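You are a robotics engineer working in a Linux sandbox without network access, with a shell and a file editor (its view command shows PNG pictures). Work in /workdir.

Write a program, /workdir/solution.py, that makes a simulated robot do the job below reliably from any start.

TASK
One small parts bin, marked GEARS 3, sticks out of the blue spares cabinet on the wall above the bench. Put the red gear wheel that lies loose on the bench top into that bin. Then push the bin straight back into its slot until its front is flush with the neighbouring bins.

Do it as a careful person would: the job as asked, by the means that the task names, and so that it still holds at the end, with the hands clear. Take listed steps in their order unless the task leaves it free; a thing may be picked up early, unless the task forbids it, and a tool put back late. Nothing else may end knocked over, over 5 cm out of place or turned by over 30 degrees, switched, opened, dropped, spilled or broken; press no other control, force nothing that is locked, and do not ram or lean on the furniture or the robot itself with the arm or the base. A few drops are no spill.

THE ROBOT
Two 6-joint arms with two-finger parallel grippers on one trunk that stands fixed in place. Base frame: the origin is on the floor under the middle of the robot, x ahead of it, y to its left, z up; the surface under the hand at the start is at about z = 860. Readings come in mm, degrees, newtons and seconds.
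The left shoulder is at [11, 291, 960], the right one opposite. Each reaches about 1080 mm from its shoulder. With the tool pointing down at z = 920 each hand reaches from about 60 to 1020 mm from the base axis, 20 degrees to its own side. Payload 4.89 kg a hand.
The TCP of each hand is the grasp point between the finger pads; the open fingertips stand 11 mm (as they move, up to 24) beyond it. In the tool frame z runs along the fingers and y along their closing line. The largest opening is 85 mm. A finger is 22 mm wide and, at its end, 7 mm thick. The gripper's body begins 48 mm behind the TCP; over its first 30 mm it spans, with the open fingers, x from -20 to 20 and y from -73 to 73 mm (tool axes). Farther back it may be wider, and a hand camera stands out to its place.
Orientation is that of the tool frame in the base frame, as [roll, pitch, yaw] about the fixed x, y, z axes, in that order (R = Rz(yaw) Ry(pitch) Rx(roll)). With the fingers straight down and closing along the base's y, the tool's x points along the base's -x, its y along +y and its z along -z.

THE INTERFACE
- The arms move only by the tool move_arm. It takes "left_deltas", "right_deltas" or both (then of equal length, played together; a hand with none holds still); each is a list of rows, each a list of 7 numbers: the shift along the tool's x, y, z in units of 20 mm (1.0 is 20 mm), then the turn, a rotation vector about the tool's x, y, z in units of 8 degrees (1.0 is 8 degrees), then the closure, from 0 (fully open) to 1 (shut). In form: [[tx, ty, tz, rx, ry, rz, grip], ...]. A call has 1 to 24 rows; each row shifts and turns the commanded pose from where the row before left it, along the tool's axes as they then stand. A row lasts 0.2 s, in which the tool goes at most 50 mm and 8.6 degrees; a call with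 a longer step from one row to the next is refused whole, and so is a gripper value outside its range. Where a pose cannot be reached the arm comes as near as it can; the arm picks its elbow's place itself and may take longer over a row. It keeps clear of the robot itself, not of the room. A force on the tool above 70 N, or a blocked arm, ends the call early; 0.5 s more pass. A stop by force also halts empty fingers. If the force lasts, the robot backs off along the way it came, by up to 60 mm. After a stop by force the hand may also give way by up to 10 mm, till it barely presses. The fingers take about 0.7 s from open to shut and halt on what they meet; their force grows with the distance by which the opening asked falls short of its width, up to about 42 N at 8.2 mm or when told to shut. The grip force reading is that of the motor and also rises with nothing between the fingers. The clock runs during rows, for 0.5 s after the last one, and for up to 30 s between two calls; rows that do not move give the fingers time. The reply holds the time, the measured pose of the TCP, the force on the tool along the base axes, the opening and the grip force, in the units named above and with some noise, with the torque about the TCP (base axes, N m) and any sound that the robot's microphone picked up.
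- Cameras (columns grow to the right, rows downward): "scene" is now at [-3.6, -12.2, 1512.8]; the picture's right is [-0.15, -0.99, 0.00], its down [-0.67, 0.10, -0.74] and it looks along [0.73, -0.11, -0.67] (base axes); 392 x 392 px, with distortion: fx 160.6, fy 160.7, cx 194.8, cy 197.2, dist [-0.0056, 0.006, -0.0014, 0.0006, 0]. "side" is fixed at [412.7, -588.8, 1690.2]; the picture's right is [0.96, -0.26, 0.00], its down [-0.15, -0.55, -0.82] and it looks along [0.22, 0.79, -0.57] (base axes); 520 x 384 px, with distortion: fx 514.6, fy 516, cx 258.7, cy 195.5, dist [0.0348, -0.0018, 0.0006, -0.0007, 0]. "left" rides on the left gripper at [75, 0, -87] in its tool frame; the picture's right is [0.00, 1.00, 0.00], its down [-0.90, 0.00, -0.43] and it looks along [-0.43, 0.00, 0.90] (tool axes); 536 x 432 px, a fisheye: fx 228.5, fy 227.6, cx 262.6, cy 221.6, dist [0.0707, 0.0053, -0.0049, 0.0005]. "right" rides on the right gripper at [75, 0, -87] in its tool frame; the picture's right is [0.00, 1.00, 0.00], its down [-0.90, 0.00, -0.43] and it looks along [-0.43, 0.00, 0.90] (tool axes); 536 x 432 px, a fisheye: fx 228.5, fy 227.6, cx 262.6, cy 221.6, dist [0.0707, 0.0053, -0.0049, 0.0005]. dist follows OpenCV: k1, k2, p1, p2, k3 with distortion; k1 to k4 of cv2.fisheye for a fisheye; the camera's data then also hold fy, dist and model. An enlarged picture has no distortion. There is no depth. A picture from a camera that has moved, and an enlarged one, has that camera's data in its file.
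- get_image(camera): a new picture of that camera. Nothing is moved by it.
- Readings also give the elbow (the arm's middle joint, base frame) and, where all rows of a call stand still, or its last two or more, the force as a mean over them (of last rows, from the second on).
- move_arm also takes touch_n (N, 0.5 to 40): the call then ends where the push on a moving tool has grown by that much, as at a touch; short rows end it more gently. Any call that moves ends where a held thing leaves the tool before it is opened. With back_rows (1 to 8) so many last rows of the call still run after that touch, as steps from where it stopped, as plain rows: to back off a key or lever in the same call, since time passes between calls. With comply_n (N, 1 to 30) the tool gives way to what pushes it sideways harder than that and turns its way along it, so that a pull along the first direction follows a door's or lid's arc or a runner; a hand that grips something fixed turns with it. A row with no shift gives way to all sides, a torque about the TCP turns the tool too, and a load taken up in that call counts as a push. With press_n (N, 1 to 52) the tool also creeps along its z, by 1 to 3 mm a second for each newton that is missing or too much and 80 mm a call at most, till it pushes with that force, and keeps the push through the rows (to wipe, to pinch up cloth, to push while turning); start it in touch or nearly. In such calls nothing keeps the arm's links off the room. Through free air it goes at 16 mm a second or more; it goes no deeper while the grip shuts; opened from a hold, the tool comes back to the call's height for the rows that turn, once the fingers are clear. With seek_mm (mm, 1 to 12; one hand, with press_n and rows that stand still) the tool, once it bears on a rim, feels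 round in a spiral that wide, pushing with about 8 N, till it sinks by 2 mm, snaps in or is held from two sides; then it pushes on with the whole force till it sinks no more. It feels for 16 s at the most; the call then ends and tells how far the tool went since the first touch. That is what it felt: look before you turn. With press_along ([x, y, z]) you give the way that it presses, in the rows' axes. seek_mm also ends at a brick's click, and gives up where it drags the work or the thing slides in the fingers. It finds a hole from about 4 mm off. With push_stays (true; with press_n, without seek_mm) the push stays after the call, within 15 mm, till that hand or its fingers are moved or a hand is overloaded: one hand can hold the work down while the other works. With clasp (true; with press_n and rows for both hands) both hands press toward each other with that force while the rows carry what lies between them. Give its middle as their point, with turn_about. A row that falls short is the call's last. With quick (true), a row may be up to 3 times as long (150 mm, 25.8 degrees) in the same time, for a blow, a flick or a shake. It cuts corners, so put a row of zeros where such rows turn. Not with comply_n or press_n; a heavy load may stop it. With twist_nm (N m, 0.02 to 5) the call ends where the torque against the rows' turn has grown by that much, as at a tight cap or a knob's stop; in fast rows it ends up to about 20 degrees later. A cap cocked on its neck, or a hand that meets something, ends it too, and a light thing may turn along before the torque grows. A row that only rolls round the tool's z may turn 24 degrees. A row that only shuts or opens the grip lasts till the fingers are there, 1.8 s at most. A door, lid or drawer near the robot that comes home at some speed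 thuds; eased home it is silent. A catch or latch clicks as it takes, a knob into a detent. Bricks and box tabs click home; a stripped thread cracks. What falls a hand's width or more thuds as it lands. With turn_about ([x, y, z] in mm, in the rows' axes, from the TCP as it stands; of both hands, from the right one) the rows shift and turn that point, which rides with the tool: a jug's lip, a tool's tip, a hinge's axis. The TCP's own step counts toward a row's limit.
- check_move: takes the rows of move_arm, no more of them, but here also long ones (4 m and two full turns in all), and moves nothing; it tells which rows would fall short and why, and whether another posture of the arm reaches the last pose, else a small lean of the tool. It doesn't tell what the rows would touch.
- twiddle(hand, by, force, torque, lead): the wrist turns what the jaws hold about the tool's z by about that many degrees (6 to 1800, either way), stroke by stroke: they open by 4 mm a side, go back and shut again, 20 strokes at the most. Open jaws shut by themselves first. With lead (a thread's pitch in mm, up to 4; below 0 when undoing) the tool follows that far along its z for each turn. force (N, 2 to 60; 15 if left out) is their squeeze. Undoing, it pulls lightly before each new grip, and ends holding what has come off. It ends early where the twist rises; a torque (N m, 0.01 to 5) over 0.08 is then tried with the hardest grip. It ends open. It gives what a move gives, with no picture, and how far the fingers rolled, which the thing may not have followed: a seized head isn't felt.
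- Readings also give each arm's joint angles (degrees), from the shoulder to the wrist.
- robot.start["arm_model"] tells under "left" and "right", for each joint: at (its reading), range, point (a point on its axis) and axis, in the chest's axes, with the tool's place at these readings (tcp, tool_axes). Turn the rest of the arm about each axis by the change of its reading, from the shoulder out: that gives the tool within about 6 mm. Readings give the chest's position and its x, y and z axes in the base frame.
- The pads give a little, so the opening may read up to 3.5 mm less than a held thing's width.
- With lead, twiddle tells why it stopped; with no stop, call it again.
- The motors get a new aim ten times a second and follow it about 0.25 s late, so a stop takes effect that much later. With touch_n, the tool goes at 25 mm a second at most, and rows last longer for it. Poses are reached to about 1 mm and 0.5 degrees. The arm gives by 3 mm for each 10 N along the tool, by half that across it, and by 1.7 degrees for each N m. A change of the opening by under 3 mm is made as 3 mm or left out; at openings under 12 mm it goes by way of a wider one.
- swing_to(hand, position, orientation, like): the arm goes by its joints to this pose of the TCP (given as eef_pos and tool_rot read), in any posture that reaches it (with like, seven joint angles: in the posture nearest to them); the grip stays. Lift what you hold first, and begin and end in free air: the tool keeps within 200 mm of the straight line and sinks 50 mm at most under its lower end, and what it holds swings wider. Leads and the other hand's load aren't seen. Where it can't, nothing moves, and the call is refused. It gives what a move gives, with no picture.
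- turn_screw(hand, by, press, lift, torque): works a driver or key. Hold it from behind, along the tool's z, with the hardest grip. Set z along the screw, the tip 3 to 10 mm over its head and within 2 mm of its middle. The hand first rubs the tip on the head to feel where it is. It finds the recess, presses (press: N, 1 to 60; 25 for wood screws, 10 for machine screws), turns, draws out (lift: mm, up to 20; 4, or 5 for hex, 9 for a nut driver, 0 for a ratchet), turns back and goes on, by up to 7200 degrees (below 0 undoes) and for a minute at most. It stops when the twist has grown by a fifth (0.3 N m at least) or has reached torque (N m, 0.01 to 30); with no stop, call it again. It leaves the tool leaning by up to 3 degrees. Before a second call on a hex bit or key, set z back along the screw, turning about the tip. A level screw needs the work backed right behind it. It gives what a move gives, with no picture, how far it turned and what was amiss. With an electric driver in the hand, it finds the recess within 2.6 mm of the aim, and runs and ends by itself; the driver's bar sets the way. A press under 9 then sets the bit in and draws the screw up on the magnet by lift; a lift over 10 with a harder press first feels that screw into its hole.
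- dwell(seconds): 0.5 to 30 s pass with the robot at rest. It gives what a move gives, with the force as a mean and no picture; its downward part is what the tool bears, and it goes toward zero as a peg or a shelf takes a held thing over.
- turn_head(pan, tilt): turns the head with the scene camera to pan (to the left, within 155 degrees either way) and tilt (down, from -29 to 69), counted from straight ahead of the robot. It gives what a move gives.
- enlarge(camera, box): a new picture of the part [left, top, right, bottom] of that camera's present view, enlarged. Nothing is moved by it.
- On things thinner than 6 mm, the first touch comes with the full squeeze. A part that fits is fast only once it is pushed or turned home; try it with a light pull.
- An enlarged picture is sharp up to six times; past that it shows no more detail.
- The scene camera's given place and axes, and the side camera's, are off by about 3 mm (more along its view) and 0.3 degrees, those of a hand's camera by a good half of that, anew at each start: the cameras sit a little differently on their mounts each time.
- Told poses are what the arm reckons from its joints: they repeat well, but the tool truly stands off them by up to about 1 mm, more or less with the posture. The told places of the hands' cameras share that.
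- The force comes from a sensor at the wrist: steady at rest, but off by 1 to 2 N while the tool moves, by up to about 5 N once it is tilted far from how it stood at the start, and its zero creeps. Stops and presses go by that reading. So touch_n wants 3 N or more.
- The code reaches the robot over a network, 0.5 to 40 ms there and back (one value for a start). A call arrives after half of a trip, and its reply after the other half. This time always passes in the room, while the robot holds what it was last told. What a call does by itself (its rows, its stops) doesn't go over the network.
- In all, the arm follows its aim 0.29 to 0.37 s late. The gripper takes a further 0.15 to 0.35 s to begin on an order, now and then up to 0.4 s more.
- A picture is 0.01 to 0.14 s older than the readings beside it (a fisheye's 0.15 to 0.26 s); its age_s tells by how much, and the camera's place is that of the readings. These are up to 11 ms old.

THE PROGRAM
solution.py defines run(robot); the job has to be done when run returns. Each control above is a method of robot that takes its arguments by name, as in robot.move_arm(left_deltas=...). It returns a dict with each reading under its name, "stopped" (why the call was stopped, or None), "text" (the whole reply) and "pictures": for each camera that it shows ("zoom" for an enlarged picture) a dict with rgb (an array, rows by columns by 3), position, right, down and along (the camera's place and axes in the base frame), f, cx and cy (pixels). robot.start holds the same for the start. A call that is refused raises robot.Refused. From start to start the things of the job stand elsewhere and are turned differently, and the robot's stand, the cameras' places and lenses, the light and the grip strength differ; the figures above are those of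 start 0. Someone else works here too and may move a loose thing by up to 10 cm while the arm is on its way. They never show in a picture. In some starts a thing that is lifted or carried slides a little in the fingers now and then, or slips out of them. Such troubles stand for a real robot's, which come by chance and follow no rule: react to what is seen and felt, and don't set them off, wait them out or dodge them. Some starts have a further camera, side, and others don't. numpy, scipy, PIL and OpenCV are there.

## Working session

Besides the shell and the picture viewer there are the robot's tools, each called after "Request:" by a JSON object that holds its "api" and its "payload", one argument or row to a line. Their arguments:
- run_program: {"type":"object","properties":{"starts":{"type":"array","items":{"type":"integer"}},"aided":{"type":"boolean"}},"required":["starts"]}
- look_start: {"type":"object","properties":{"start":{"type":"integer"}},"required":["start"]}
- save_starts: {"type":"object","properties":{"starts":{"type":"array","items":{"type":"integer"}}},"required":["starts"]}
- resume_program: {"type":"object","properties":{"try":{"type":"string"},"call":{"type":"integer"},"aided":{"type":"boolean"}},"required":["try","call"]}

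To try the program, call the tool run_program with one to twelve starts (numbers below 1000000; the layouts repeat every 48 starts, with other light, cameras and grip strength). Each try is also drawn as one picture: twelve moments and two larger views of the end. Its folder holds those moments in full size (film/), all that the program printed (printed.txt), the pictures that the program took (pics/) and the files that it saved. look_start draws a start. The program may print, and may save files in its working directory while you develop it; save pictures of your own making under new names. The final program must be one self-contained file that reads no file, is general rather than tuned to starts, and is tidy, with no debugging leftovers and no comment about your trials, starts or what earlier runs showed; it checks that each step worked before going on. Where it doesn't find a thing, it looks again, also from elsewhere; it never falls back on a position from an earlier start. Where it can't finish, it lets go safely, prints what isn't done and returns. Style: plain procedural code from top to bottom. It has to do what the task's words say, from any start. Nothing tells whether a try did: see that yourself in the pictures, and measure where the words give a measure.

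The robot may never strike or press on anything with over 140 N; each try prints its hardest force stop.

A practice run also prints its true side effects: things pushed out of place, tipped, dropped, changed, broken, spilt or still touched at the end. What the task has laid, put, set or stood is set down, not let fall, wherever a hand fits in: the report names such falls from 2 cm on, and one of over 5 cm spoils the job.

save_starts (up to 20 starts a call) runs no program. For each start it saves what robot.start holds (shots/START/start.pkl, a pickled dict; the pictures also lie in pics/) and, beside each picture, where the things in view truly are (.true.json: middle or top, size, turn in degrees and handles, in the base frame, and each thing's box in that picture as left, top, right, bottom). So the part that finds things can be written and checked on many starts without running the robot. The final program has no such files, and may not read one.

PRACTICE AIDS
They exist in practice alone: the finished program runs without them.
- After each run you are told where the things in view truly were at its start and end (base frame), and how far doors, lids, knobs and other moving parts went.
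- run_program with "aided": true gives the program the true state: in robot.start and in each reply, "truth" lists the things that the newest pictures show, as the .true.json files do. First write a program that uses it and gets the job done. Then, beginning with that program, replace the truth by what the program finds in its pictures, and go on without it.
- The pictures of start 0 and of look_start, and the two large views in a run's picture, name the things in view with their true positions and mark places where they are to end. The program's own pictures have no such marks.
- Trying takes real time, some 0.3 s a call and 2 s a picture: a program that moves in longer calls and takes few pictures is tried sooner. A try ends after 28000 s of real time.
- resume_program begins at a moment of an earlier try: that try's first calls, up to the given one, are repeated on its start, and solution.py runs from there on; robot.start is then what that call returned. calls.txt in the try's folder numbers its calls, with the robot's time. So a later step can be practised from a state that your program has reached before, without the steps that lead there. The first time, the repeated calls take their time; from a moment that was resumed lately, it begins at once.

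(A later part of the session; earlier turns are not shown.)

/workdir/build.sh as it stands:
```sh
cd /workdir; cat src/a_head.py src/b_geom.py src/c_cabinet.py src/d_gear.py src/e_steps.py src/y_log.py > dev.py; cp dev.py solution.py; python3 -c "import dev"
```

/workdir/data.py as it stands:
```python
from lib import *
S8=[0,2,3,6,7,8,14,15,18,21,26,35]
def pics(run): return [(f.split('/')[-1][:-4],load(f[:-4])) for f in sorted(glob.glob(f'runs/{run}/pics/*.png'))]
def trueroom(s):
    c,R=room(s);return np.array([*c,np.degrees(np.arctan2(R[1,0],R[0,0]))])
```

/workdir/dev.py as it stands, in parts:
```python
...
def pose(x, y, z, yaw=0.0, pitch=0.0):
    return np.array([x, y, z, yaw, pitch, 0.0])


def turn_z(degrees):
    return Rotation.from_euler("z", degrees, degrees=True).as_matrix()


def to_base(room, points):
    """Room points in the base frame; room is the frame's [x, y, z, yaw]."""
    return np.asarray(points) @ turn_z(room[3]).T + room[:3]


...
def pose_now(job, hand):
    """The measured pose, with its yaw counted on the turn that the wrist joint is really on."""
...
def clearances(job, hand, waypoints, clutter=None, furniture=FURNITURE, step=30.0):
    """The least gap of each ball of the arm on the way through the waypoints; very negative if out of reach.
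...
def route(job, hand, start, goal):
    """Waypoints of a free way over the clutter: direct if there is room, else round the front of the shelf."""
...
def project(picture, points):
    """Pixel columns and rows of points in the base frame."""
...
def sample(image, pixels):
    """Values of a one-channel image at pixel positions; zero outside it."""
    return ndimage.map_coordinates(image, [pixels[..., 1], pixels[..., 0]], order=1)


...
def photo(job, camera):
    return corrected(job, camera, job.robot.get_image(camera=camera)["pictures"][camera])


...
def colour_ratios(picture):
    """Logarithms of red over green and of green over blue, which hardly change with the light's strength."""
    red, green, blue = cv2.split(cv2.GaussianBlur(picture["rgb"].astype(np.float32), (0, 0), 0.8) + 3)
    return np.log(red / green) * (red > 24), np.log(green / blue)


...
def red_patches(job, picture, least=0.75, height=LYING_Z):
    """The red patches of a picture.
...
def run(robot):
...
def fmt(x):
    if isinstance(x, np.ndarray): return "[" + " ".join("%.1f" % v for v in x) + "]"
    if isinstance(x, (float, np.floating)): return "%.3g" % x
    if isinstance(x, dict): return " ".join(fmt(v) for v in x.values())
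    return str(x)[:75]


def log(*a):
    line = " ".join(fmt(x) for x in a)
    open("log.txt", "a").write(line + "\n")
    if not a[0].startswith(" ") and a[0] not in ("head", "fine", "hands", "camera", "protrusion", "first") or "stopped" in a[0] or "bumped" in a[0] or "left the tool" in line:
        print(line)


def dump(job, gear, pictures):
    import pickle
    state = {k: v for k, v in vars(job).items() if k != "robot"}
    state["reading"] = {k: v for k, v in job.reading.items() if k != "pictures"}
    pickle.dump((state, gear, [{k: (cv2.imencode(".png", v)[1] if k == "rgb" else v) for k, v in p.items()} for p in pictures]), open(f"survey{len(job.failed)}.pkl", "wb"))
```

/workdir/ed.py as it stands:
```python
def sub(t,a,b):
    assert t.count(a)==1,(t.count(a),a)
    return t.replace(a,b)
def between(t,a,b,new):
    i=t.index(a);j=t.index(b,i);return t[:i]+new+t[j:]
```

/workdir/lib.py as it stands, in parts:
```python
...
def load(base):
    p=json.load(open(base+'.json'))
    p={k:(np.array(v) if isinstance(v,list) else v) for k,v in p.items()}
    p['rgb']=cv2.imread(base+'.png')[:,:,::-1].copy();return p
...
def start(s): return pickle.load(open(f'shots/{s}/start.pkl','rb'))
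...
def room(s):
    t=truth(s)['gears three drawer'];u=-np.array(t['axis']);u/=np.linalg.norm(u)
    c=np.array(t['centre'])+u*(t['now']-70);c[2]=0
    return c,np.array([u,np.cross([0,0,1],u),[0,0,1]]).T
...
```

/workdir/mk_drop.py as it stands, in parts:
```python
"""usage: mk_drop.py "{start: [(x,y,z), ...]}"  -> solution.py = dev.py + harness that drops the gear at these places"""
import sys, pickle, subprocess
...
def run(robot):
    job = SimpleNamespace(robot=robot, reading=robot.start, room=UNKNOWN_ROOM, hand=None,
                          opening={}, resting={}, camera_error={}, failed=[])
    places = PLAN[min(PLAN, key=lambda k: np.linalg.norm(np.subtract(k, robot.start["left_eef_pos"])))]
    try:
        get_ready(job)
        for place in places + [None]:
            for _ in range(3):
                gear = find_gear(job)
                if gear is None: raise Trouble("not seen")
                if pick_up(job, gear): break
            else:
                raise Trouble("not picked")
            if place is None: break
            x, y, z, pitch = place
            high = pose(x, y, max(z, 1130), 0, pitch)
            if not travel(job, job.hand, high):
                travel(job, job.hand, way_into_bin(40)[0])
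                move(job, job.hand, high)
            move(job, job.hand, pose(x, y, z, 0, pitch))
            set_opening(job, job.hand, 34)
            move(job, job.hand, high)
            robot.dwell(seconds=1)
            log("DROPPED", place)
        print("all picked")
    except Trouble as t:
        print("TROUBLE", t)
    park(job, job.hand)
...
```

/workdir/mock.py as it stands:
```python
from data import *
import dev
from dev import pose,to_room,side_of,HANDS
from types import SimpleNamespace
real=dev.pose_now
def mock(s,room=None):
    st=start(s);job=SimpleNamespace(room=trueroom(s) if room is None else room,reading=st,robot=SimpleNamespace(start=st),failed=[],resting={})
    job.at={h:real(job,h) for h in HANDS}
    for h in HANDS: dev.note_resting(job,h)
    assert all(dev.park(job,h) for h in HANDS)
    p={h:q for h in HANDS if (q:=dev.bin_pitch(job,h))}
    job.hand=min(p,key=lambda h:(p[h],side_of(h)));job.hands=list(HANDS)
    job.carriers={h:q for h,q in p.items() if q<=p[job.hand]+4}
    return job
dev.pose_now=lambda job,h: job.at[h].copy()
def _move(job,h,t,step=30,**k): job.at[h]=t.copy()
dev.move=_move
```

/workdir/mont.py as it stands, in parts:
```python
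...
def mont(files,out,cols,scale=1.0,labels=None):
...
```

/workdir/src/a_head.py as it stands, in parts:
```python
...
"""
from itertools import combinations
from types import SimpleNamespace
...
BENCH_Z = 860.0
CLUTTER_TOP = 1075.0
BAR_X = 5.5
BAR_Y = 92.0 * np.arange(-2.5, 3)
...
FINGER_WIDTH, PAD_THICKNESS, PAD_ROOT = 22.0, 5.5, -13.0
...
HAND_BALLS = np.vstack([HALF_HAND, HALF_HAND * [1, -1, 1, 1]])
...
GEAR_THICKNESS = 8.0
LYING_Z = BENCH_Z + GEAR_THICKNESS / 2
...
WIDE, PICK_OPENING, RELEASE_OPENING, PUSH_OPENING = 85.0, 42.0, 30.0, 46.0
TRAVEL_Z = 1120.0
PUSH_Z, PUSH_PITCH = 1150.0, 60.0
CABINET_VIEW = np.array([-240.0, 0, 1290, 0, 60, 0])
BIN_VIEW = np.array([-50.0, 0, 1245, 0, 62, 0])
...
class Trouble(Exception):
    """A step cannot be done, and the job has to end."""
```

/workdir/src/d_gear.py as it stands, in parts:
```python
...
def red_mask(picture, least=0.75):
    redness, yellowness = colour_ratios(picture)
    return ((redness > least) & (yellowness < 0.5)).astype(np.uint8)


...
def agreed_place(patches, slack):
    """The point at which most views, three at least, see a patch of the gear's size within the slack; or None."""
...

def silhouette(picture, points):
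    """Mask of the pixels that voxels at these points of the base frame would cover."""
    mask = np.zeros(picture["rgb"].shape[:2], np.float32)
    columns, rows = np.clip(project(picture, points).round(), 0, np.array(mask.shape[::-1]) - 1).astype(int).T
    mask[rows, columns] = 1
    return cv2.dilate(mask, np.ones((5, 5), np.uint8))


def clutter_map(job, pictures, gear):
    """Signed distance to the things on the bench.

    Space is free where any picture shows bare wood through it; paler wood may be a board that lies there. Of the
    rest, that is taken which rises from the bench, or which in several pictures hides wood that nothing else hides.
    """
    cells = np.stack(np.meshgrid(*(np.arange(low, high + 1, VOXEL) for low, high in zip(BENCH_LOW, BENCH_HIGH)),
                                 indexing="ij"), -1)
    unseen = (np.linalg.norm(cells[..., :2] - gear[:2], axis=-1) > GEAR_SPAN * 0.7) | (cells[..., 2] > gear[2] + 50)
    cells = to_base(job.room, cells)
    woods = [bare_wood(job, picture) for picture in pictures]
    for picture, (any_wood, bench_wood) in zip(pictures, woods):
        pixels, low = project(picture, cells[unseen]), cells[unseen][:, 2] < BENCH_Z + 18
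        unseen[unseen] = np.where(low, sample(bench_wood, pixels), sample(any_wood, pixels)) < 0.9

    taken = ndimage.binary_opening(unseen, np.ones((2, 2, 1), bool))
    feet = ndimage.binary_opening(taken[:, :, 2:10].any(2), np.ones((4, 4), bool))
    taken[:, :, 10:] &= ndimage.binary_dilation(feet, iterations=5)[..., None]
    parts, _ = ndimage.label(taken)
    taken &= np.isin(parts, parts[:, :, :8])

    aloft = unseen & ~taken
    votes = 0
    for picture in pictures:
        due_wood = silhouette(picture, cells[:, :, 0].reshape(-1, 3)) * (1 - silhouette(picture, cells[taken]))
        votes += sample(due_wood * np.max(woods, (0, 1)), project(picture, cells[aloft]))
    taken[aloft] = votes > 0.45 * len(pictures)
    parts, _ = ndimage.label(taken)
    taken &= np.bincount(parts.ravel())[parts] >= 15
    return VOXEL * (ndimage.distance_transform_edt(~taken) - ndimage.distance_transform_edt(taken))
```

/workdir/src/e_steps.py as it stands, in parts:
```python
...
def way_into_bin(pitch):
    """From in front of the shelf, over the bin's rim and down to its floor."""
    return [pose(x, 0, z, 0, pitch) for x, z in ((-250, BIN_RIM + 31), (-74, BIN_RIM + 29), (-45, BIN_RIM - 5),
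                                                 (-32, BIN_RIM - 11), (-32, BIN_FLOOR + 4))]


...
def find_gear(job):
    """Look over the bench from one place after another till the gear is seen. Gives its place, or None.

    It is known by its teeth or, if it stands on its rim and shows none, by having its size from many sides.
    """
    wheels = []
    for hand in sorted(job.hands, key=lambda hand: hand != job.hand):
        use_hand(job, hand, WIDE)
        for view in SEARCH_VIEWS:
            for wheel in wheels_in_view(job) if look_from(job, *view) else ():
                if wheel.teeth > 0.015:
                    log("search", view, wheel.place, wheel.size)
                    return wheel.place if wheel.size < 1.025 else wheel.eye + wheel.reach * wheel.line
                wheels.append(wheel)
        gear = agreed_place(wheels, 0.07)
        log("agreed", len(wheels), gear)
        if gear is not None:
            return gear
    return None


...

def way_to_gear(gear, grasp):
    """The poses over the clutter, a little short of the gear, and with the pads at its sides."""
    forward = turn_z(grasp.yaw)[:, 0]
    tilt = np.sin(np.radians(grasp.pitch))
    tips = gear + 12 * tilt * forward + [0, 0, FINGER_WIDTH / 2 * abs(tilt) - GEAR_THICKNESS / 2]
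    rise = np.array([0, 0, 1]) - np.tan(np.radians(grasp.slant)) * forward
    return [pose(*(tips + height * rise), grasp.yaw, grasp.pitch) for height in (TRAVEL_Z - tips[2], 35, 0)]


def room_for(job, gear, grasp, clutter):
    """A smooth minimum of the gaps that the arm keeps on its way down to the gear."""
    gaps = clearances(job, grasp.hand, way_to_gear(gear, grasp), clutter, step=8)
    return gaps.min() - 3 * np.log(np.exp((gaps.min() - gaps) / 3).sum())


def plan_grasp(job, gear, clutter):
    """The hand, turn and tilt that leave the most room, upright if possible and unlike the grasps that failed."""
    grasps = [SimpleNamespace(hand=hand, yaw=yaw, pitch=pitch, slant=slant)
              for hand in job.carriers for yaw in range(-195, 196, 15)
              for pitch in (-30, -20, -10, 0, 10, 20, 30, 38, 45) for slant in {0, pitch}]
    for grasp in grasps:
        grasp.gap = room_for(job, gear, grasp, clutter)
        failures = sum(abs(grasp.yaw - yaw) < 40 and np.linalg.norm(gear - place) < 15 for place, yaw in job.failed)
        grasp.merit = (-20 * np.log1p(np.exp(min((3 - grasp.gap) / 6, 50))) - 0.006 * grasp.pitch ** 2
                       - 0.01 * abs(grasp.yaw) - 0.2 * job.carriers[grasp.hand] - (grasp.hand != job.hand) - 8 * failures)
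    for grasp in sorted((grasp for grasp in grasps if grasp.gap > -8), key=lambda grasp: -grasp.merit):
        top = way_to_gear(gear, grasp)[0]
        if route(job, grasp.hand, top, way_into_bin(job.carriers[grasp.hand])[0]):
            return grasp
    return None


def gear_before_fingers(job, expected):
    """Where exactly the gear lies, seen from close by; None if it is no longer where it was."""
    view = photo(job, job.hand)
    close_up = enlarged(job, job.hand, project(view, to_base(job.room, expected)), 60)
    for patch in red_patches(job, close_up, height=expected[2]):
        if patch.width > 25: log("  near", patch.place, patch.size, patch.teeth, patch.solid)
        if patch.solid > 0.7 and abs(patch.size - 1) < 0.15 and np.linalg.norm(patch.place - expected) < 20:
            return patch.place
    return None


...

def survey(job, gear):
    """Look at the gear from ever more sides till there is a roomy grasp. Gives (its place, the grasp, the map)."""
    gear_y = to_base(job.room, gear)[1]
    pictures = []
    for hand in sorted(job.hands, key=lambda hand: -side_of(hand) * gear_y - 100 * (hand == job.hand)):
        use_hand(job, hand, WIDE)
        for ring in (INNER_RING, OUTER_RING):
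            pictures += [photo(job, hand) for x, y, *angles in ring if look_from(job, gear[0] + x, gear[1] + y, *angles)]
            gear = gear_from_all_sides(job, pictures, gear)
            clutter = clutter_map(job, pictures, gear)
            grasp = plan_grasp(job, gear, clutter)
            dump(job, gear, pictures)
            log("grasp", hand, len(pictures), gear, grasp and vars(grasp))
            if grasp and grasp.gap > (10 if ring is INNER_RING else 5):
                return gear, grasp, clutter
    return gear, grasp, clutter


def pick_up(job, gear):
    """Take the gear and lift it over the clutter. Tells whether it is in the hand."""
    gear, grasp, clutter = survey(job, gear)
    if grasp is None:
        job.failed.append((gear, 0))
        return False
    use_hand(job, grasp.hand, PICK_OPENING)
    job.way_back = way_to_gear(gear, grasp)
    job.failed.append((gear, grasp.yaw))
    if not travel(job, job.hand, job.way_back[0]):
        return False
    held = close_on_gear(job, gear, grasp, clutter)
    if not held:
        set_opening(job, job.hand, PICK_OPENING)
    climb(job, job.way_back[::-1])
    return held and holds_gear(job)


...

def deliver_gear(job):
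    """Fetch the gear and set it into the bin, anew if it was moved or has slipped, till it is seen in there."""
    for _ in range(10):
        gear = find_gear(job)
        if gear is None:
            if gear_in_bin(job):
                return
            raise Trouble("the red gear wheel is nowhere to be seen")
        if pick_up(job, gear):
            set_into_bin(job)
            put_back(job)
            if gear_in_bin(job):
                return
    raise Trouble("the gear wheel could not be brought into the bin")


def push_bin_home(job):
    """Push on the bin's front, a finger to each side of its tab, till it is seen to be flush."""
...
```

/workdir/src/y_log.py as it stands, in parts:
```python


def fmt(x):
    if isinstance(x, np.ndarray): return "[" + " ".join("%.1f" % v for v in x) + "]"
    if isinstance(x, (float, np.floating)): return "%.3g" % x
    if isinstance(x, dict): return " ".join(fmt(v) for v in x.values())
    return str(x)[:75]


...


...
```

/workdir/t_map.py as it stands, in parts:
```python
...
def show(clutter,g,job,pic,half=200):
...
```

View /workdir/my/near19.png

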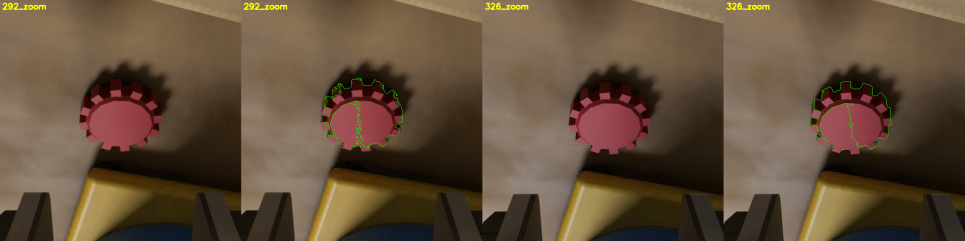

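```bash
cd /workdir && cat > t_mask.py <<'EOF'
from data import *
import dev,sys,os
from types import SimpleNamespace
from multiprocessing import Pool
def old(p,least=0.75):
    r,y=dev.colour_ratios(p);return ((r>0.75)&(y<0.5)).astype(np.uint8)
def mk(c,k):
    def f(p,least=0.75):
        r,y=dev.colour_ratios(p);return ((r>np.clip(c+k*y,c,0.75))&(y<0.5)&(y>-0.35)).astype(np.uint8)
    return f
MS=[old,mk(0.45,1.0),mk(0.35,1.5)]
def one(run):
    s=int(run.split('start')[1]);job=SimpleNamespace(room=trueroom(s));out=[]
    for name,p in pics(run):
        if 'zoom' not in name or p['position'][2]>1280: continue
        for m,f in enumerate(MS):
            dev.red_mask=f
            for q in dev.red_patches(job,p):
                if 0.85<q.size<1.8: out.append((run,name,m,*q.pixel,q.width,q.size,q.teeth,q.solid,p['position'][2]<1100,*q.place[:2]))
    return out
if __name__=='__main__':
    R=sum(Pool(os.cpu_count()).map(one,[os.path.basename(d) for d in glob.glob('runs/0*_start*') if int(os.path.basename(d)[:3])>=8]),[])
    pickle.dump(R,open('my/mask.pkl','wb'))
    for m in range(len(MS)):
        far=np.array([r[6:9] for r in R if r[2]==m and not r[9] and r[7]>0.015 and r[8]>0.8]);near=np.array([r[6:9] for r in R if r[2]==m and r[9] and r[6]<1.06])
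        print(m,len(far),np.percentile(far[far[:,0]<1.025],[0,5,50,95],axis=0).T.round(3).tolist());print('  near',len(near),np.percentile(near,[0,5,50,95],axis=0).T.round(3).tolist())
        st=[r[8] for r in R if r[2]==m and abs(r[10]+172)<25 and abs(r[11]-105)<18];print('  stain',len(st),np.percentile(st,[50,90,97,100]).round(2))
EOF
time python3 t_mask.py
```

```text
0 150 [[0.982, 0.989, 1.0, 1.009], [0.016, 0.041, 0.093, 0.104], [0.858, 0.862, 0.875, 0.912]]
  near 57 [[0.905, 0.968, 0.992, 1.013], [-0.121, -0.018, 0.059, 0.091], [0.64, 0.812, 0.899, 0.912]]
  stain 85 [0.73 0.83 0.84 0.85]
1 150 [[0.983, 0.991, 1.002, 1.01], [0.02, 0.042, 0.093, 0.104], [0.859, 0.862, 0.875, 0.912]]
  near 56 [[0.968, 0.971, 0.993, 1.013], [-0.015, 0.005, 0.06, 0.092], [0.852, 0.866, 0.899, 0.914]]
  stain 101 [0.78 0.84 0.84 0.85]
2 151 [[0.988, 0.991, 1.002, 1.01], [0.02, 0.043, 0.093, 0.104], [0.859, 0.861, 0.875, 0.912]]
  near 56 [[0.968, 0.971, 0.993, 1.013], [-0.012, 0.009, 0.06, 0.091], [0.852, 0.866, 0.899, 0.914]]
  stain 96 [0.77 0.84 0.84 0.85]
real	0m25.202s
user	0m27.800s
sys	0m5.576s
```

```bash
cd /workdir && python3 - <<'EOF'
from ed import *
t=open('src/d_gear.py').read()
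t=sub(t,'''    redness, yellowness = colour_ratios(picture)
    return ((redness > least) & (yellowness < 0.5)).astype(np.uint8)
''','''    """The red pixels, with those that a sheen turns pink."""
    redness, yellowness = colour_ratios(picture)
    enough = np.clip(0.35 + 1.5 * yellowness, 0.35, least)
    return ((redness > enough) & (yellowness > -0.35) & (yellowness < 0.5)).astype(np.uint8)
''')
t=sub(t,'''def silhouette(''','''def bare_support(job, picture, gear):
    """Mask of the pixels round a gear that lies on top of something which show that thing's surface."""
    def circle(radius):
        angles = np.radians(np.arange(0, 360, 10))
        points = gear + np.stack([radius * np.cos(angles), radius * np.sin(angles), 0 * angles - 4], -1)
        return project(picture, to_base(job.room, points))

    red = red_mask(picture, 0.62)
    mask = np.zeros(red.shape, np.float32)
    if gear[2] > LYING_Z + 10 and sample(red, circle(6)).mean() > 0.3 > sample(red, circle(22)).mean():
        cv2.fillConvexPoly(mask, circle(70).astype(np.int32), 1.0)
        for channel in cv2.split(np.log(cv2.GaussianBlur(picture["rgb"], (0, 0), 0.8) + np.float32(10))):
            mask *= np.abs(channel - np.median(sample(channel, circle(22)))) < 0.3
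    return mask


def silhouette(''')
t=between(t,"    Space is free where any picture","    cells = np.stack",'''    Space is free where any picture shows bare wood, or what the gear lies on, through it; paler wood may be a board.
    Of the rest, that is taken which rises from the bench, or which in several pictures hides wood that nothing else
    hides. What lies lower than the gear is in nobody's way.
    """
''')
t=sub(t,'''        unseen[unseen] = np.where(low, sample(bench_wood, pixels), sample(any_wood, pixels)) < 0.9
''','''        any_floor = np.maximum(any_wood, bare_support(job, picture, gear))
        unseen[unseen] = np.where(low, sample(bench_wood, pixels), sample(any_floor, pixels)) < 0.9
''')
t=sub(t,"    taken &= np.bincount(parts.ravel())[parts] >= 15\n","    taken &= (np.bincount(parts.ravel())[parts] >= 15) & (cells[..., 2] - job.room[2] > gear[2])\n")
open('src/d_gear.py','w').write(t)
t=open('src/e_steps.py').read()
t=sub(t,"gear = agreed_place(wheels, 0.07)","gear = agreed_place([wheel for wheel in wheels if wheel.solid > 0.87], 0.07)")
open('src/e_steps.py','w').write(t)
EOF
sh build.sh; cat > t_sv.py <<'EOF'
from t_map import *
import sys
def loadsv(run,n):
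    st,g,P=pickle.load(open(f'runs/{run}/survey{n}.pkl','rb'))
    for p in P: p['rgb']=cv2.imdecode(p['rgb'],1)
    return SimpleNamespace(robot=SimpleNamespace(start=start(int(run.split('start')[1])%48)),**st),g,P
if __name__=='__main__':
    A=[];B=[]
    for run,n,ks in eval(sys.argv[1]):
        job,g,P=loadsv(run,n);job.failed=[]
        for k in ks:
            m=dev.clutter_map(job,P[:k],g);gr=dev.plan_grasp(job,g,m);print(run,n,k,g.round(),gr and dev.fmt(vars(gr)))
            A.append(show(m,g,None,None,150));B.append(f'{run[9:]} {n} {k}')
    mont(A,'my/sv.png',4,1,B)
EOF
python3 t_sv.py "[('016_start16',1,(6,10,20)),('016_start19',1,(6,19)),('016_start10',1,(6,18)),('016_start24',3,(6,))]"
```

```text
016_start16 1 6 [-177.  -62.  893.] right -60 20 20 -7.01 -47.8
016_start16 1 10 [-177.  -62.  893.] right 15 20 20 -0.0288 -30.1
016_start16 1 20 [-177.  -62.  893.] right -30 10 10 6.38 -17.9
016_start19 1 6 [-172.   66.  877.] left 105 -20 -20 12.9 -16
016_start19 1 19 [-172.   66.  877.] right 0 10 10 29 -8.86
016_start10 1 6 [-189.   -8.  864.] left -75 10 10 -4.47 -40.3
016_start10 1 18 [-189.   -8.  864.] left -75 10 10 -1.33 -32.7
016_start24 3 6 [-233.  -36.  873.] right -15 10 10 2.07 -25.2
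```

View /workdir/my/sv.png

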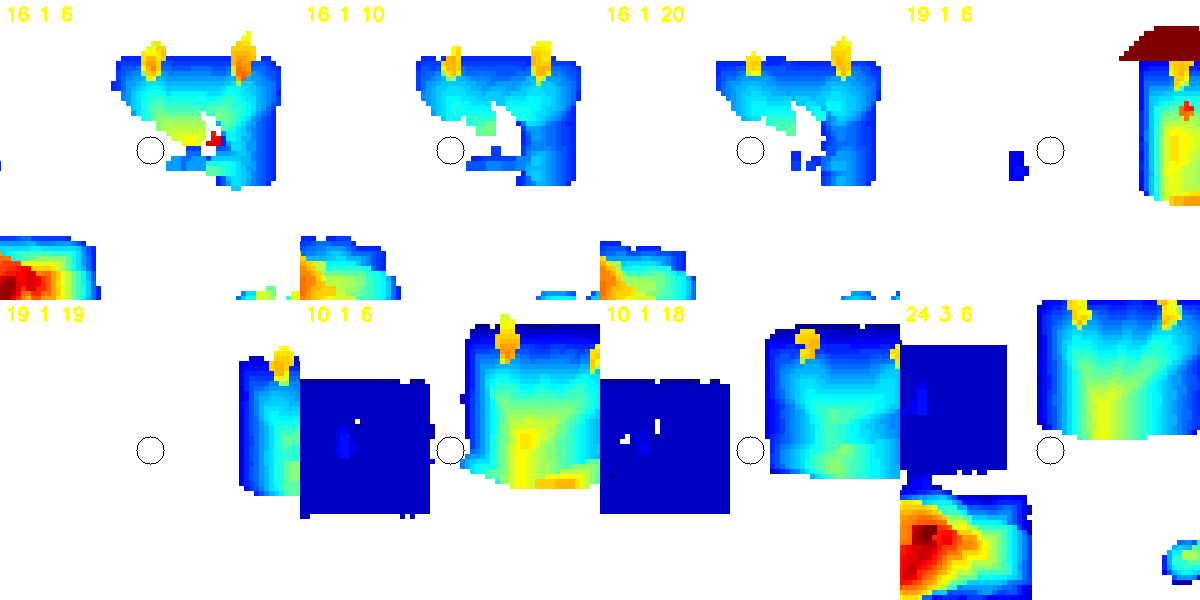

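```bash
cd /workdir && python3 - <<'EOF'
from ed import *
t=open('src/e_steps.py').read()
t=between(t,"def way_to_gear","def room_for",'''def way_to_gear(gear, grasp):
    """The poses over the clutter, a little short of the gear, and with the pads at its sides."""
    forward, pitch = turn_z(grasp.yaw)[:, 0], np.radians(grasp.pitch)
    tips = gear + (12 * np.sin(pitch) + grasp.offset) * forward
    tips[2] += FINGER_WIDTH / 2 * abs(np.sin(pitch)) - GEAR_THICKNESS / 2
    rise = np.array([0, 0, 1]) - (grasp.approach == "along the fingers") * np.tan(pitch) * forward
    top, near, down = (pose(*(tips + height * rise), grasp.yaw, grasp.pitch) for height in (TRAVEL_Z - tips[2], 35, 0))
    if grasp.approach == "from mid-bench":
        top[0] = np.clip(top[0], *MID_BENCH_X)
    return [top, near, down]


''')
t=between(t,"def plan_grasp","def gear_before_fingers",'''def plan_grasp(job, gear, clutter):
    """The hand, turn and tilt that leave the most room, upright if possible and unlike the grasps tried there."""
    def rated(hand, yaw, pitch, approach, offset=0):
        grasp = SimpleNamespace(hand=hand, yaw=yaw, pitch=pitch, approach=approach, offset=offset)
        grasp.gap = room_for(job, gear, grasp, clutter)
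        repeats = sum(abs(yaw - old_yaw) < 40 and np.linalg.norm(gear - place) < 15 for place, old_yaw in job.tried)
        grasp.cost = (20 * np.logaddexp(0, (3 - grasp.gap) / 6) + 0.006 * pitch ** 2 + 0.01 * abs(yaw) + abs(offset)
                      + 0.2 * job.carriers[hand] + (hand != job.hand) + (approach != "from mid-bench") + 8 * repeats)
        return grasp

    choices = product(job.carriers, range(-195, 196, 15), (-30, -20, -10, 0, 10, 20, 30, 38, 45), APPROACHES)
    grasps = sorted((rated(*choice) for choice in choices), key=lambda grasp: grasp.cost)
    grasps += [rated(grasp.hand, grasp.yaw, grasp.pitch, grasp.approach, offset)
               for grasp in grasps[:40] for offset in (-5, 5) if offset * grasp.pitch <= 0 and abs(grasp.pitch) <= 20]
    for grasp in sorted((grasp for grasp in grasps if grasp.gap > -8), key=lambda grasp: grasp.cost):
        top, front = way_to_gear(gear, grasp)[0], way_into_bin(job.carriers[grasp.hand])[0]
        if route(job, grasp.hand, pose_now(job, grasp.hand), top) and route(job, grasp.hand, top, front):
            return grasp
    return None


''')
t=sub(t,'''        job.failed.append((gear, 0))
        return False
''','''        raise Trouble("there is no room to take hold of the gear wheel")
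''')
t=t.replace("job.failed","job.tried").replace("failed=[]","tried=[]")
open('src/e_steps.py','w').write(t)
t=open('src/a_head.py').read()
t=sub(t,"import combinations","import combinations, product")
t=sub(t,"CLUTTER_TOP = 1075.0\n","MID_BENCH_X = (-440.0, -250.0)                  # clear of both the bench's edge and the shelf\nCLUTTER_TOP = 1075.0\n")
t=sub(t,"TRAVEL_Z = 1120.0\n",'TRAVEL_Z = 1120.0\nAPPROACHES = ("from mid-bench", "from above", "along the fingers")\n')
open('src/a_head.py','w').write(t)
for f in ('src/y_log.py','mk_drop.py','mock.py','t_sv.py'):
    t=open(f).read();open(f,'w').write(t.replace("job.failed","job.tried").replace("failed=[]","tried=[]"))
EOF
sh build.sh; cat > t_flush.py <<'EOF'
from t_sv import *
for run,n,places in (('016_start10',4,[(-189,-8),(-150,-8),(-125,-12),(-160,-2),(-160,-13),(-223,-100),(-269,60),(-376,40),(-376,110),(-430,-33),(-100,-10),(-60,0)]),('016_start24',3,[(-269,-35),(-223,-60),(-330,-33)])):
    job,g,P=loadsv(run,n);job.tried=[]
    for xy in places:
        g=np.array([*xy,864.]);m=dev.clutter_map(job,P,g);t=time.time();gr=dev.plan_grasp(job,g,m);print(run,len(P),xy,gr and dev.fmt(vars(gr)),'%.1fs'%(time.time()-t))
EOF
python3 t_flush.py
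```

```text
016_start10 18 (-189, -8) left -75 -10 from mid-bench 0 -5.48 43 1.7s
016_start10 18 (-150, -8) left 90 -30 from mid-bench 0 0.255 34.3 1.6s
016_start10 18 (-125, -12) left 90 -30 from mid-bench 0 -3.16 42 1.5s
016_start10 18 (-160, -2) left 90 -20 from mid-bench 0 -0.88 33.7 1.7s
016_start10 18 (-160, -13) left 90 -20 from mid-bench 5 -0.855 38.6 1.6s
016_start10 18 (-223, -100) left 0 10 along the fingers -5 -2.44 40.5 1.6s
016_start10 18 (-269, 60) left 0 0 from mid-bench -5 6.74 22.6 1.8s
016_start10 18 (-376, 40) left 0 -20 from mid-bench 5 -5.18 48.2 1.7s
016_start10 18 (-376, 110) left -165 20 from mid-bench -5 -3.32 45.1 1.8s
016_start10 18 (-430, -33) left 120 20 from mid-bench -5 0.726 35.6 1.8s
016_start10 18 (-100, -10) left -90 38 from mid-bench 0 0.375 37.3 1.6s
016_start10 18 (-60, 0) left -75 45 from mid-bench 0 4.17 33.9 1.6s
016_start24 10 (-269, -35) left -30 -10 from mid-bench 0 3.64 21.7 3.5s
016_start24 10 (-223, -60) left -15 10 from mid-bench -5 -6.96 50.4 3.3s
016_start24 10 (-330, -33) left 90 10 from mid-bench -5 6.43 23.4 3.5s
```

```bash
cd /workdir && cat > t_dbg.py <<'EOF'
from t_sv import *
job,g,P=loadsv('016_start10',1);job.tried=[];g=np.array([-189,-8,864.]);m=dev.clutter_map(job,P,g)
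print(job.carriers,job.hand,dev.pose_now(job,'left').round(),dev.pose_now(job,'right').round())
for yaw in (90,-90,-75):
  for pitch in (-10,0,10):
    gr=SimpleNamespace(hand='left',yaw=yaw,pitch=pitch,approach='from mid-bench',offset=0);w=dev.way_to_gear(g,gr)
    c=dev.clearances(job,'left',w,m,step=8);i=np.argsort(c)[:4]
    print(yaw,pitch,[(dev.HAND_BALLS[k,:3].tolist() if k<len(dev.HAND_BALLS) else k,round(float(c[k]),1)) for k in i],bool(dev.route(job,'left',dev.pose_now(job,'left'),w[0])),bool(dev.route(job,'left',w[0],dev.way_into_bin(40)[0])))
print(dev.fmt(vars(dev.plan_grasp(job,g,m))))
i=int((-217+495)/5)
for k in range(20,-1,-2): print(865+5*k,''.join('#' if m[i,j,k]<0 else '.' for j in range(100,66,-1)),''.join('#' if m[i+11,j,k]<0 else '.' for j in range(100,66,-1)))
EOF
python3 t_dbg.py
```

```text
{'left': 40} right [-481.  430. 1230.   -0.    0.    0.] [-240.   -6. 1119.  -35.   30.   -0.]
90 -10 [([15.0, -1.0, -8.0], -0.3), ([15.0, 1.0, -8.0], -0.3), ([5.0, -28.0, 13.0], 3.8), ([5.0, -29.0, 0.0], 6.1)] True True
90 0 [([15.0, 1.0, -8.0], -4.0), ([15.0, -1.0, -8.0], -4.0), ([30.0, 1.0, -37.0], -2.9), ([81.0, 4.0, -102.0], -2.7)] True True
90 10 [([81.0, -4.0, -102.0], -18.3), ([30.0, 1.0, -37.0], -15.9), ([81.0, 4.0, -102.0], -15.4), ([30.0, -1.0, -37.0], -14.4)] True True
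-90 -10 [([-44.0, -12.0, -97.0], 0.3), ([-5.0, 29.0, 0.0], 2.1), ([-5.0, 28.0, 13.0], 4.3), ([-5.0, 30.0, -14.0], 4.9)] True True
-90 0 [([-5.0, 29.0, 0.0], 3.7), ([-5.0, 28.0, 13.0], 4.0), ([15.0, 1.0, -8.0], 7.5), ([15.0, -1.0, -8.0], 7.5)] True True
-90 10 [([-5.0, 28.0, 13.0], 3.8), ([15.0, 1.0, -8.0], 5.1), ([15.0, -1.0, -8.0], 5.1), ([-5.0, 29.0, 0.0], 6.1)] True True
-75 -10 [([0.0, -22.0, -35.0], 2.2), ([-5.0, -30.0, -14.0], 2.4), ([5.0, 28.0, 13.0], 2.7), ([-44.0, -12.0, -97.0], 3.1)] True True
-75 0 [([5.0, 28.0, 13.0], 2.9), ([-5.0, -28.0, 13.0], 3.2), ([5.0, 29.0, 0.0], 4.8), ([-5.0, -29.0, 0.0], 5.5)] True True
-75 10 [([5.0, 28.0, 13.0], 3.2), ([-5.0, -28.0, 13.0], 3.6), ([5.0, 29.0, 0.0], 3.9), ([15.0, 1.0, -8.0], 5.2)] True True
left -90 0 from mid-bench 0 -0.0556 29.5
965 .................................. ..................................
955 .................................. .............................##...
945 .................................. ............................######
935 .................................. ..........................########
925 .................................. ........................##########
915 .................................. ......................############
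905 .................................. .....................#############
895 .................................. ...................###############
885 .................................. ..................################
875 ##########........................ ##########.......#################
865 #########......................... ##########........################
```

```bash
cd /workdir && python3 - <<'EOF'
from ed import *
t=open('src/e_steps.py').read()
t=sub(t,"    pictures = []\n","    pictures = [photo(job, job.hand)]\n")
t=sub(t,'''                return gear, grasp, clutter
    return gear, grasp, clutter
''','''                return gear, grasp, clutter
    if grasp is None:
        raise Trouble("there is no room to take hold of the gear wheel")
    return gear, grasp, clutter
''')
t=sub(t,'''survey(job, gear)
    if grasp is None:
        raise Trouble("there is no room to take hold of the gear wheel")
''','''survey(job, gear)
''')
open('src/e_steps.py','w').write(t)
t=open('mk_drop.py').read()
t=sub(t,"places + [None]","places")
t=sub(t,'''        print("all picked")\n''','''        deliver_gear(job)\n        push_bin_home(job)\n        print("all done")\n''')
open('mk_drop.py','w').write(t)
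EOF
python3 mk_drop.py "{64: [(-175,-60,905,0),(-225,-255,905,0)], 22: [(-205,0,1212,40)], 23: [(-160,0,1212,40)], 26: [(-180,-8,1212,40)], 27: [(-130,0,1212,40)], 28: [(-235,0,1212,40)]}"
```

```text
Traceback (most recent call last):
  File "/workdir/mk_drop.py", line 7, in <module>
    st = pickle.load(open(f"shots/{s}/start.pkl", "rb"))
                     ~~~~^^^^^^^^^^^^^^^^^^^^^^^^^^^^^^
FileNotFoundError: [Errno 2] No such file or directory: 'shots/64/start.pkl'
```

Request:
{"api": "run_program", "payload": {
  "starts": [64,22,23,26,27,28]
}}

```text
start 64: the program ran to its end; ended at 287 s after 153 calls; force stops 0; side effects: none; picture: runs/017_start64/film.png
truly, at the start (base frame, mm): gear wheel middle [345.0, -88.0, 864.0], turned 147.0 degrees; gears three drawer inside top [788.0, 120.0, 1139.0], turned -90.0 degrees; gears three drawer middle [806.0, 120.0, 1151.0], slid to 100.0 (shut 0.0, open 110.0); toy carousel top middle [509.0, 230.0, 995.0], turned to -0.0 degrees (shut 0.0, open 360.0)
truly, at the end (base frame, mm): gear wheel middle [919.0, 116.0, 1145.0], turned -94.0 degrees; gears three drawer inside top [888.0, 120.0, 1139.0], turned -90.0 degrees; gears three drawer middle [906.0, 120.0, 1151.0], slid to -0.0 (shut 0.0, open 110.0); light bulb middle [450.0, 514.0, 917.0], turned -90.0 degrees; light bulb middle [450.0, 450.0, 917.0], turned -90.0 degrees; toy boat cabin middle [475.0, 605.0, 877.0], turned 0.0 degrees; light bulb middle [450.0, 386.0, 917.0], turned -90.0 degrees; toy boat cabin middle [550.0, 605.0, 877.0], turned 0.0 degrees; wooden toy boat middle [420.0, 745.0, 877.0], turned -90.0 degrees; bulb stand middle [450.0, 450.0, 875.0], turned -90.0 degrees; cordless glue gun power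 switch middle [750.0, 718.0, 1046.0], turned to 0.0 degrees (shut 0.0, open 90.0); wooden toy boat middle [530.0, 745.0, 877.0], turned -90.0 degrees; lamp tester test key middle [655.0, 495.0, 909.0], slid to -0.0 (shut 0.0, open 3.0)
truly, parts that move: gears three drawer slides from 0 (shut) to 110 (open) mm: 100 at the start, -0 to 100 on the way, -0 at the end; toy carousel top turns from 0 (shut) to 360 (open) degrees: -0 at the start, -0 to -0 on the way, -0 at the end; cordless glue gun power switch turns from 0 (shut) to 90 (open) degrees: 0 at the start, 0 to 0 on the way, 0 at the end; lamp tester test key slides from 0 (shut) to 3 (open) mm: -0 at the start, -0 to -0 on the way, -0 at the end; knobs three drawer slides from 0 (shut) to 110 (open) mm: 0 at the start, 0 to 0 on the way, 0 at the end; knobs four drawer slides from 0 (shut) to 110 (open) mm: 0 at the start, 0 to 0 on the way, 0 at the end; motors three drawer slides from 0 (shut) to 110 (open) mm: -0 at the start, -0 to -0 on the way, -0 at the end; motors four drawer slides from 0 (shut) to 110 (open) mm: -0 at the start, -0 to -0 on the way, -0 at the end
search (-420, -130, 0, 0) [-490.5 -207.2 864.0] 1.01
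grasp right 7 [-491.2 -207.5 864.0] right 0 0 from mid-bench 0 77.5 8
  carry stopped stopped in row 3 (right hand): the held thing left the tool; the commanded  [-387.6 -149.0 1146.3 0.0 10.9 -0.4]
search (-420, -130, 0, 0) [-406.7 -176.4 864.0] 1
grasp right 7 [-407.2 -176.8 864.0] right 0 0 from mid-bench 0 27.9 8.31
  climb stopped stopped in row 4 (right hand): the held thing left the tool; the commanded 
search (-420, -130, 0, 0) [-407.5 -176.7 864.0] 1
grasp right 7 [-407.8 -177.1 864.0] right 150 -10 from mid-bench 0 22.3 10.9
Done: the gear wheel is in the bin, and the bin is flush.

start 22: the program ran to its end; ended at 146 s after 79 calls; force stops 0; side effects: none; picture: runs/017_start22/film.png
truly, at the start (base frame, mm): gear wheel middle [588.0, -40.0, 864.0], turned 65.0 degrees; gears three drawer inside top [888.0, 20.0, 1139.0], turned -90.0 degrees; gears three drawer middle [906.0, 20.0, 1151.0], slid to 100.0 (shut 0.0, open 110.0); toy carousel top middle [506.0, 130.0, 995.0], turned to -0.0 degrees (shut 0.0, open 360.0)
truly, at the end (base frame, mm): gear wheel middle [1017.0, 21.0, 1145.0], turned 78.0 degrees; gears three drawer middle [1006.0, 20.0, 1151.0], slid to -0.0 (shut 0.0, open 110.0); wooden toy boat middle [520.0, 645.0, 877.0], turned -90.0 degrees; light bulb middle [550.0, 414.0, 917.0], turned -90.0 degrees; toy boat cabin middle [575.0, 505.0, 877.0], turned 0.0 degrees; light bulb middle [550.0, 350.0, 917.0], turned -90.0 degrees; sanding block middle [515.0, 802.0, 875.0], turned 0.0 degrees; wooden toy boat middle [630.0, 645.0, 877.0], turned -90.0 degrees
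truly, parts that move: gears three drawer slides from 0 (shut) to 110 (open) mm: 100 at the start, -0 to 100 on the way, -0 at the end; toy carousel top turns from 0 (shut) to 360 (open) degrees: -0 at the start, -0 to -0 on the way, -0 at the end; knobs three drawer slides from 0 (shut) to 110 (open) mm: 0 at the start, 0 to 0 on the way, 0 at the end; knobs two drawer slides from 0 (shut) to 110 (open) mm: 0 at the start, 0 to 0 on the way, 0 at the end; motors three drawer slides from 0 (shut) to 110 (open) mm: -0 at the start, -0 to -0 on the way, -0 at the end; knobs four drawer slides from 0 (shut) to 110 (open) mm: 0 at the start, 0 to 0 on the way, 0 at the end; motors two drawer slides from 0 (shut) to 110 (open) mm: -0 at the start, -0 to -0 on the way, -0 at the end; motors four drawer slides from 0 (shut) to 110 (open) mm: -0 at the start, -0 to -0 on the way, -0 at the end
search (-420, -130, 0, 0) [-348.2 -57.1 864.0] 1.01
grasp right 7 [-348.6 -57.8 864.0] right -15 -10 from mid-bench 0 28.4 9.04
Done: the gear wheel is in the bin, and the bin is flush.

start 23: the program ran to its end; ended at 265 s after 138 calls; force stops 0; side effects: none; picture: runs/017_start23/film.png
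truly, at the start (base frame, mm): gear wheel middle [420.0, -1.0, 864.0], turned 149.0 degrees; gears three drawer inside top [838.0, 70.0, 1139.0], turned -90.0 degrees; gears three drawer middle [856.0, 70.0, 1151.0], slid to 100.0 (shut 0.0, open 110.0)
truly, at the end (base frame, mm): gear wheel middle [951.0, 69.0, 1145.0], turned 147.0 degrees; gears three drawer inside top [938.0, 70.0, 1139.0], turned -90.0 degrees; gears three drawer middle [956.0, 70.0, 1151.0], slid to -0.0 (shut 0.0, open 110.0); light bulb middle [500.0, 464.0, 917.0], turned -90.0 degrees; light bulb middle [500.0, 400.0, 917.0], turned -90.0 degrees; wooden toy boat middle [470.0, 695.0, 877.0], turned -90.0 degrees; toy boat cabin middle [525.0, 555.0, 877.0], turned 0.0 degrees; toy boat cabin middle [600.0, 555.0, 877.0], turned 0.0 degrees; light bulb middle [500.0, 336.0, 917.0], turned -90.0 degrees; wooden toy boat middle [580.0, 695.0, 877.0], turned -90.0 degrees; bulb stand middle [500.0, 400.0, 875.0], turned -90.0 degrees
truly, parts that move: gears three drawer slides from 0 (shut) to 110 (open) mm: 100 at the start, -0 to 100 on the way, -0 at the end; knobs three drawer slides from 0 (shut) to 110 (open) mm: 0 at the start, 0 to 0 on the way, 0 at the end; toy carousel top turns from 0 (shut) to 360 (open) degrees: -0 at the start, -0 to -0 on the way, -0 at the end; motors three drawer slides from 0 (shut) to 110 (open) mm: -0 at the start, -0 to -0 on the way, -0 at the end; knobs two drawer slides from 0 (shut) to 110 (open) mm: 0 at the start, 0 to 0 on the way, 0 at the end; knobs four drawer slides from 0 (shut) to 110 (open) mm: 0 at the start, 0 to 0 on the way, 0 at the end; motors two drawer slides from 0 (shut) to 110 (open) mm: -0 at the start, -0 to -0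 on the way, -0 at the end; motors four drawer slides from 0 (shut) to 110 (open) mm: -0 at the start, -0 to -0 on the way, -0 at the end
search (-420, -130, 0, 0) [-466.1 -70.7 864.0] 1
grasp right 7 [-466.5 -71.2 864.0] right 0 0 from mid-bench 0 60.3 8
  climb stopped stopped in row 12 (right hand): the held thing left the tool; the commanded
search (-420, -130, 0, 0) [-454.2 -74.1 864.0] 0.997
grasp right 7 [-455.2 -74.6 864.0] right 45 0 from mid-bench 0 54.9 8.45
search (-420, -130, 0, 0) [-463.9 -169.2 864.0] 0.995
grasp right 7 [-464.5 -169.9 864.0] right 0 0 from mid-bench 0 54.1 8
Done: the gear wheel is in the bin, and the bin is flush.

start 26: the program ran to its end; ended at 207 s after 105 calls; force stops 0; side effects: none; picture: runs/017_start26/film.png
truly, at the start (base frame, mm): gear wheel middle [392.0, 149.0, 864.0], turned -56.0 degrees; gears three drawer inside top [788.0, 70.0, 1139.0], turned -90.0 degrees; gears three drawer middle [806.0, 70.0, 1151.0], slid to 100.0 (shut 0.0, open 110.0); toy carousel top middle [511.0, 180.0, 995.0], turned to -0.0 degrees (shut 0.0, open 360.0)
truly, at the end (base frame, mm): gear wheel middle [915.0, 70.0, 1145.0], turned -55.0 degrees; gears three drawer inside top [888.0, 70.0, 1139.0], turned -90.0 degrees; gears three drawer middle [906.0, 70.0, 1151.0], slid to -0.0 (shut 0.0, open 110.0); light bulb middle [450.0, 464.0, 917.0], turned -90.0 degrees; light bulb middle [450.0, 400.0, 917.0], turned -90.0 degrees; toy boat cabin middle [475.0, 555.0, 877.0], turned 0.0 degrees; toy boat cabin middle [550.0, 555.0, 877.0], turned 0.0 degrees; wooden toy boat middle [530.0, 695.0, 877.0], turned -90.0 degrees; cordless glue gun power switch middle [750.0, 668.0, 1046.0], turned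 to 0.0 degrees (shut 0.0, open 90.0); light bulb middle [450.0, 336.0, 917.0], turned -90.0 degrees; bulb stand middle [450.0, 400.0, 875.0], turned -90.0 degrees
truly, parts that move: gears three drawer slides from 0 (shut) to 110 (open) mm: 100 at the start, -0 to 100 on the way, -0 at the end; toy carousel top turns from 0 (shut) to 360 (open) degrees: -0 at the start, -0 to -0 on the way, -0 at the end; cordless glue gun power switch turns from 0 (shut) to 90 (open) degrees: 0 at the start, 0 to 0 on the way, 0 at the end; knobs three drawer slides from 0 (shut) to 110 (open) mm: 0 at the start, 0 to 0 on the way, 0 at the end; motors three drawer slides from 0 (shut) to 110 (open) mm: -0 at the start, -0 to -0 on the way, -0 at the end; knobs two drawer slides from 0 (shut) to 110 (open) mm: 0 at the start, 0 to 0 on the way, 0 at the end; knobs four drawer slides from 0 (shut) to 110 (open) mm: 0 at the start, 0 to 0 on the way, 0 at the end; motors two drawer slides from 0 (shut) to 110 (open) mm: -0 at the start, -0 to -0 on the way, -0 at the end
search (-420, -130, 0, 0) [-444.9 79.5 864.0] 0.997
grasp left 7 [-447.5 78.9 864.0] left 0 10 from mid-bench 0 31.3 8.78
search (-420, -130, 0, 0) [-482.6 33.6 864.0] 1
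grasp left 7 [-482.8 33.0 864.0] left 0 0 from mid-bench 0 42.2 8.03
Done: the gear wheel is in the bin, and the bin is flush.

start 27: the program ran to its end; ended at 156 s after 80 calls; force stops 0; side effects: none; picture: runs/017_start27/film.png
truly, at the start (base frame, mm): gear wheel middle [580.0, -38.0, 864.0], turned 147.0 degrees; gears three drawer inside top [838.0, 70.0, 1139.0], turned -90.0 degrees; gears three drawer middle [856.0, 70.0, 1151.0], slid to 100.0 (shut 0.0, open 110.0); toy carousel top middle [555.0, 180.0, 995.0], turned to -0.0 degrees (shut 0.0, open 360.0)
truly, at the end (base frame, mm): gear wheel middle [961.0, 71.0, 1145.0], turned -79.0 degrees; gears three drawer inside top [938.0, 70.0, 1139.0], turned -90.0 degrees; gears three drawer middle [956.0, 70.0, 1151.0], slid to -0.0 (shut 0.0, open 110.0); light bulb middle [500.0, 464.0, 917.0], turned -90.0 degrees; light bulb middle [500.0, 400.0, 917.0], turned -90.0 degrees; wooden toy boat middle [470.0, 695.0, 877.0], turned -90.0 degrees; toy boat cabin middle [525.0, 555.0, 877.0], turned 0.0 degrees; toy boat cabin middle [600.0, 555.0, 877.0], turned 0.0 degrees; wooden toy boat middle [580.0, 695.0, 877.0], turned -90.0 degrees; light bulb middle [500.0, 336.0, 917.0], turned -90.0 degrees; bulb stand middle [500.0, 400.0, 875.0], turned -90.0 degrees
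truly, parts that move: gears three drawer slides from 0 (shut) to 110 (open) mm: 100 at the start, -0 to 100 on the way, -0 at the end; toy carousel top turns from 0 (shut) to 360 (open) degrees: -0 at the start, -0 to -0 on the way, -0 at the end; knobs three drawer slides from 0 (shut) to 110 (open) mm: 0 at the start, 0 to 0 on the way, 0 at the end; knobs four drawer slides from 0 (shut) to 110 (open) mm: 0 at the start, 0 to 0 on the way, 0 at the end; motors three drawer slides from 0 (shut) to 110 (open) mm: -0 at the start, -0 to -0 on the way, -0 at the end; motors four drawer slides from 0 (shut) to 110 (open) mm: -0 at the start, -0 to -0 on the way, -0 at the end; knobs two drawer slides from 0 (shut) to 110 (open) mm: 0 at the start, 0 to 0 on the way, 0 at the end; battery charger left contact clip turns from 0 (shut) to 100 (open) degrees: 100 at the start, 100 to 100 on the way, 100 at the end
search (-420, -130, 0, 0) [-304.9 -108.5 864.0] 1
grasp right 7 [-305.2 -108.9 864.0] right -135 0 from mid-bench 0 20.3 10.4
Done: the gear wheel is in the bin, and the bin is flush.

start 28: the program ran to its end; ended at 152 s after 79 calls; force stops 0; side effects: none; picture: runs/017_start28/film.png
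truly, at the start (base frame, mm): gear wheel middle [621.0, -125.0, 864.0], turned 54.0 degrees; gears three drawer inside top [888.0, 20.0, 1139.0], turned -90.0 degrees; gears three drawer middle [906.0, 20.0, 1151.0], slid to 100.0 (shut 0.0, open 110.0); toy carousel top middle [550.0, 46.0, 995.0], turned to -0.0 degrees (shut 0.0, open 360.0)
truly, at the end (base frame, mm): gear wheel middle [1015.0, 18.0, 1145.0], turned 79.0 degrees; gears three drawer middle [1006.0, 20.0, 1151.0], slid to -0.0 (shut 0.0, open 110.0); wooden toy boat middle [520.0, 645.0, 877.0], turned -90.0 degrees; light bulb middle [550.0, 414.0, 917.0], turned -90.0 degrees; toy boat cabin middle [575.0, 505.0, 877.0], turned 0.0 degrees; light bulb middle [550.0, 350.0, 917.0], turned -90.0 degrees; battery middle [540.0, -384.0, 890.0], turned -74.0 degrees; sanding block middle [515.0, 802.0, 875.0], turned 0.0 degrees; wooden toy boat middle [630.0, 645.0, 877.0], turned -90.0 degrees
truly, parts that move: gears three drawer slides from 0 (shut) to 110 (open) mm: 100 at the start, -0 to 100 on the way, -0 at the end; toy carousel top turns from 0 (shut) to 360 (open) degrees: -0 at the start, -0 to -0 on the way, -0 at the end; knobs three drawer slides from 0 (shut) to 110 (open) mm: 0 at the start, 0 to 0 on the way, 0 at the end; motors three drawer slides from 0 (shut) to 110 (open) mm: -0 at the start, -0 to -0 on the way, -0 at the end; knobs two drawer slides from 0 (shut) to 110 (open) mm: 0 at the start, 0 to 0 on the way, 0 at the end; knobs four drawer slides from 0 (shut) to 110 (open) mm: 0 at the start, 0 to 0 on the way, 0 at the end; motors two drawer slides from 0 (shut) to 110 (open) mm: -0 at the start, -0 to -0 on the way, -0 at the end; motors four drawer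 slides from 0 (shut) to 110 (open) mm: -0 at the start, -0 to -0 on the way, -0 at the end
search (-420, -130, 0, 0) [-316.1 -144.0 864.0] 1
grasp right 7 [-316.5 -145.1 864.0] right -30 -10 from mid-bench 0 24 9.5
Done: the gear wheel is in the bin, and the bin is flush.
```

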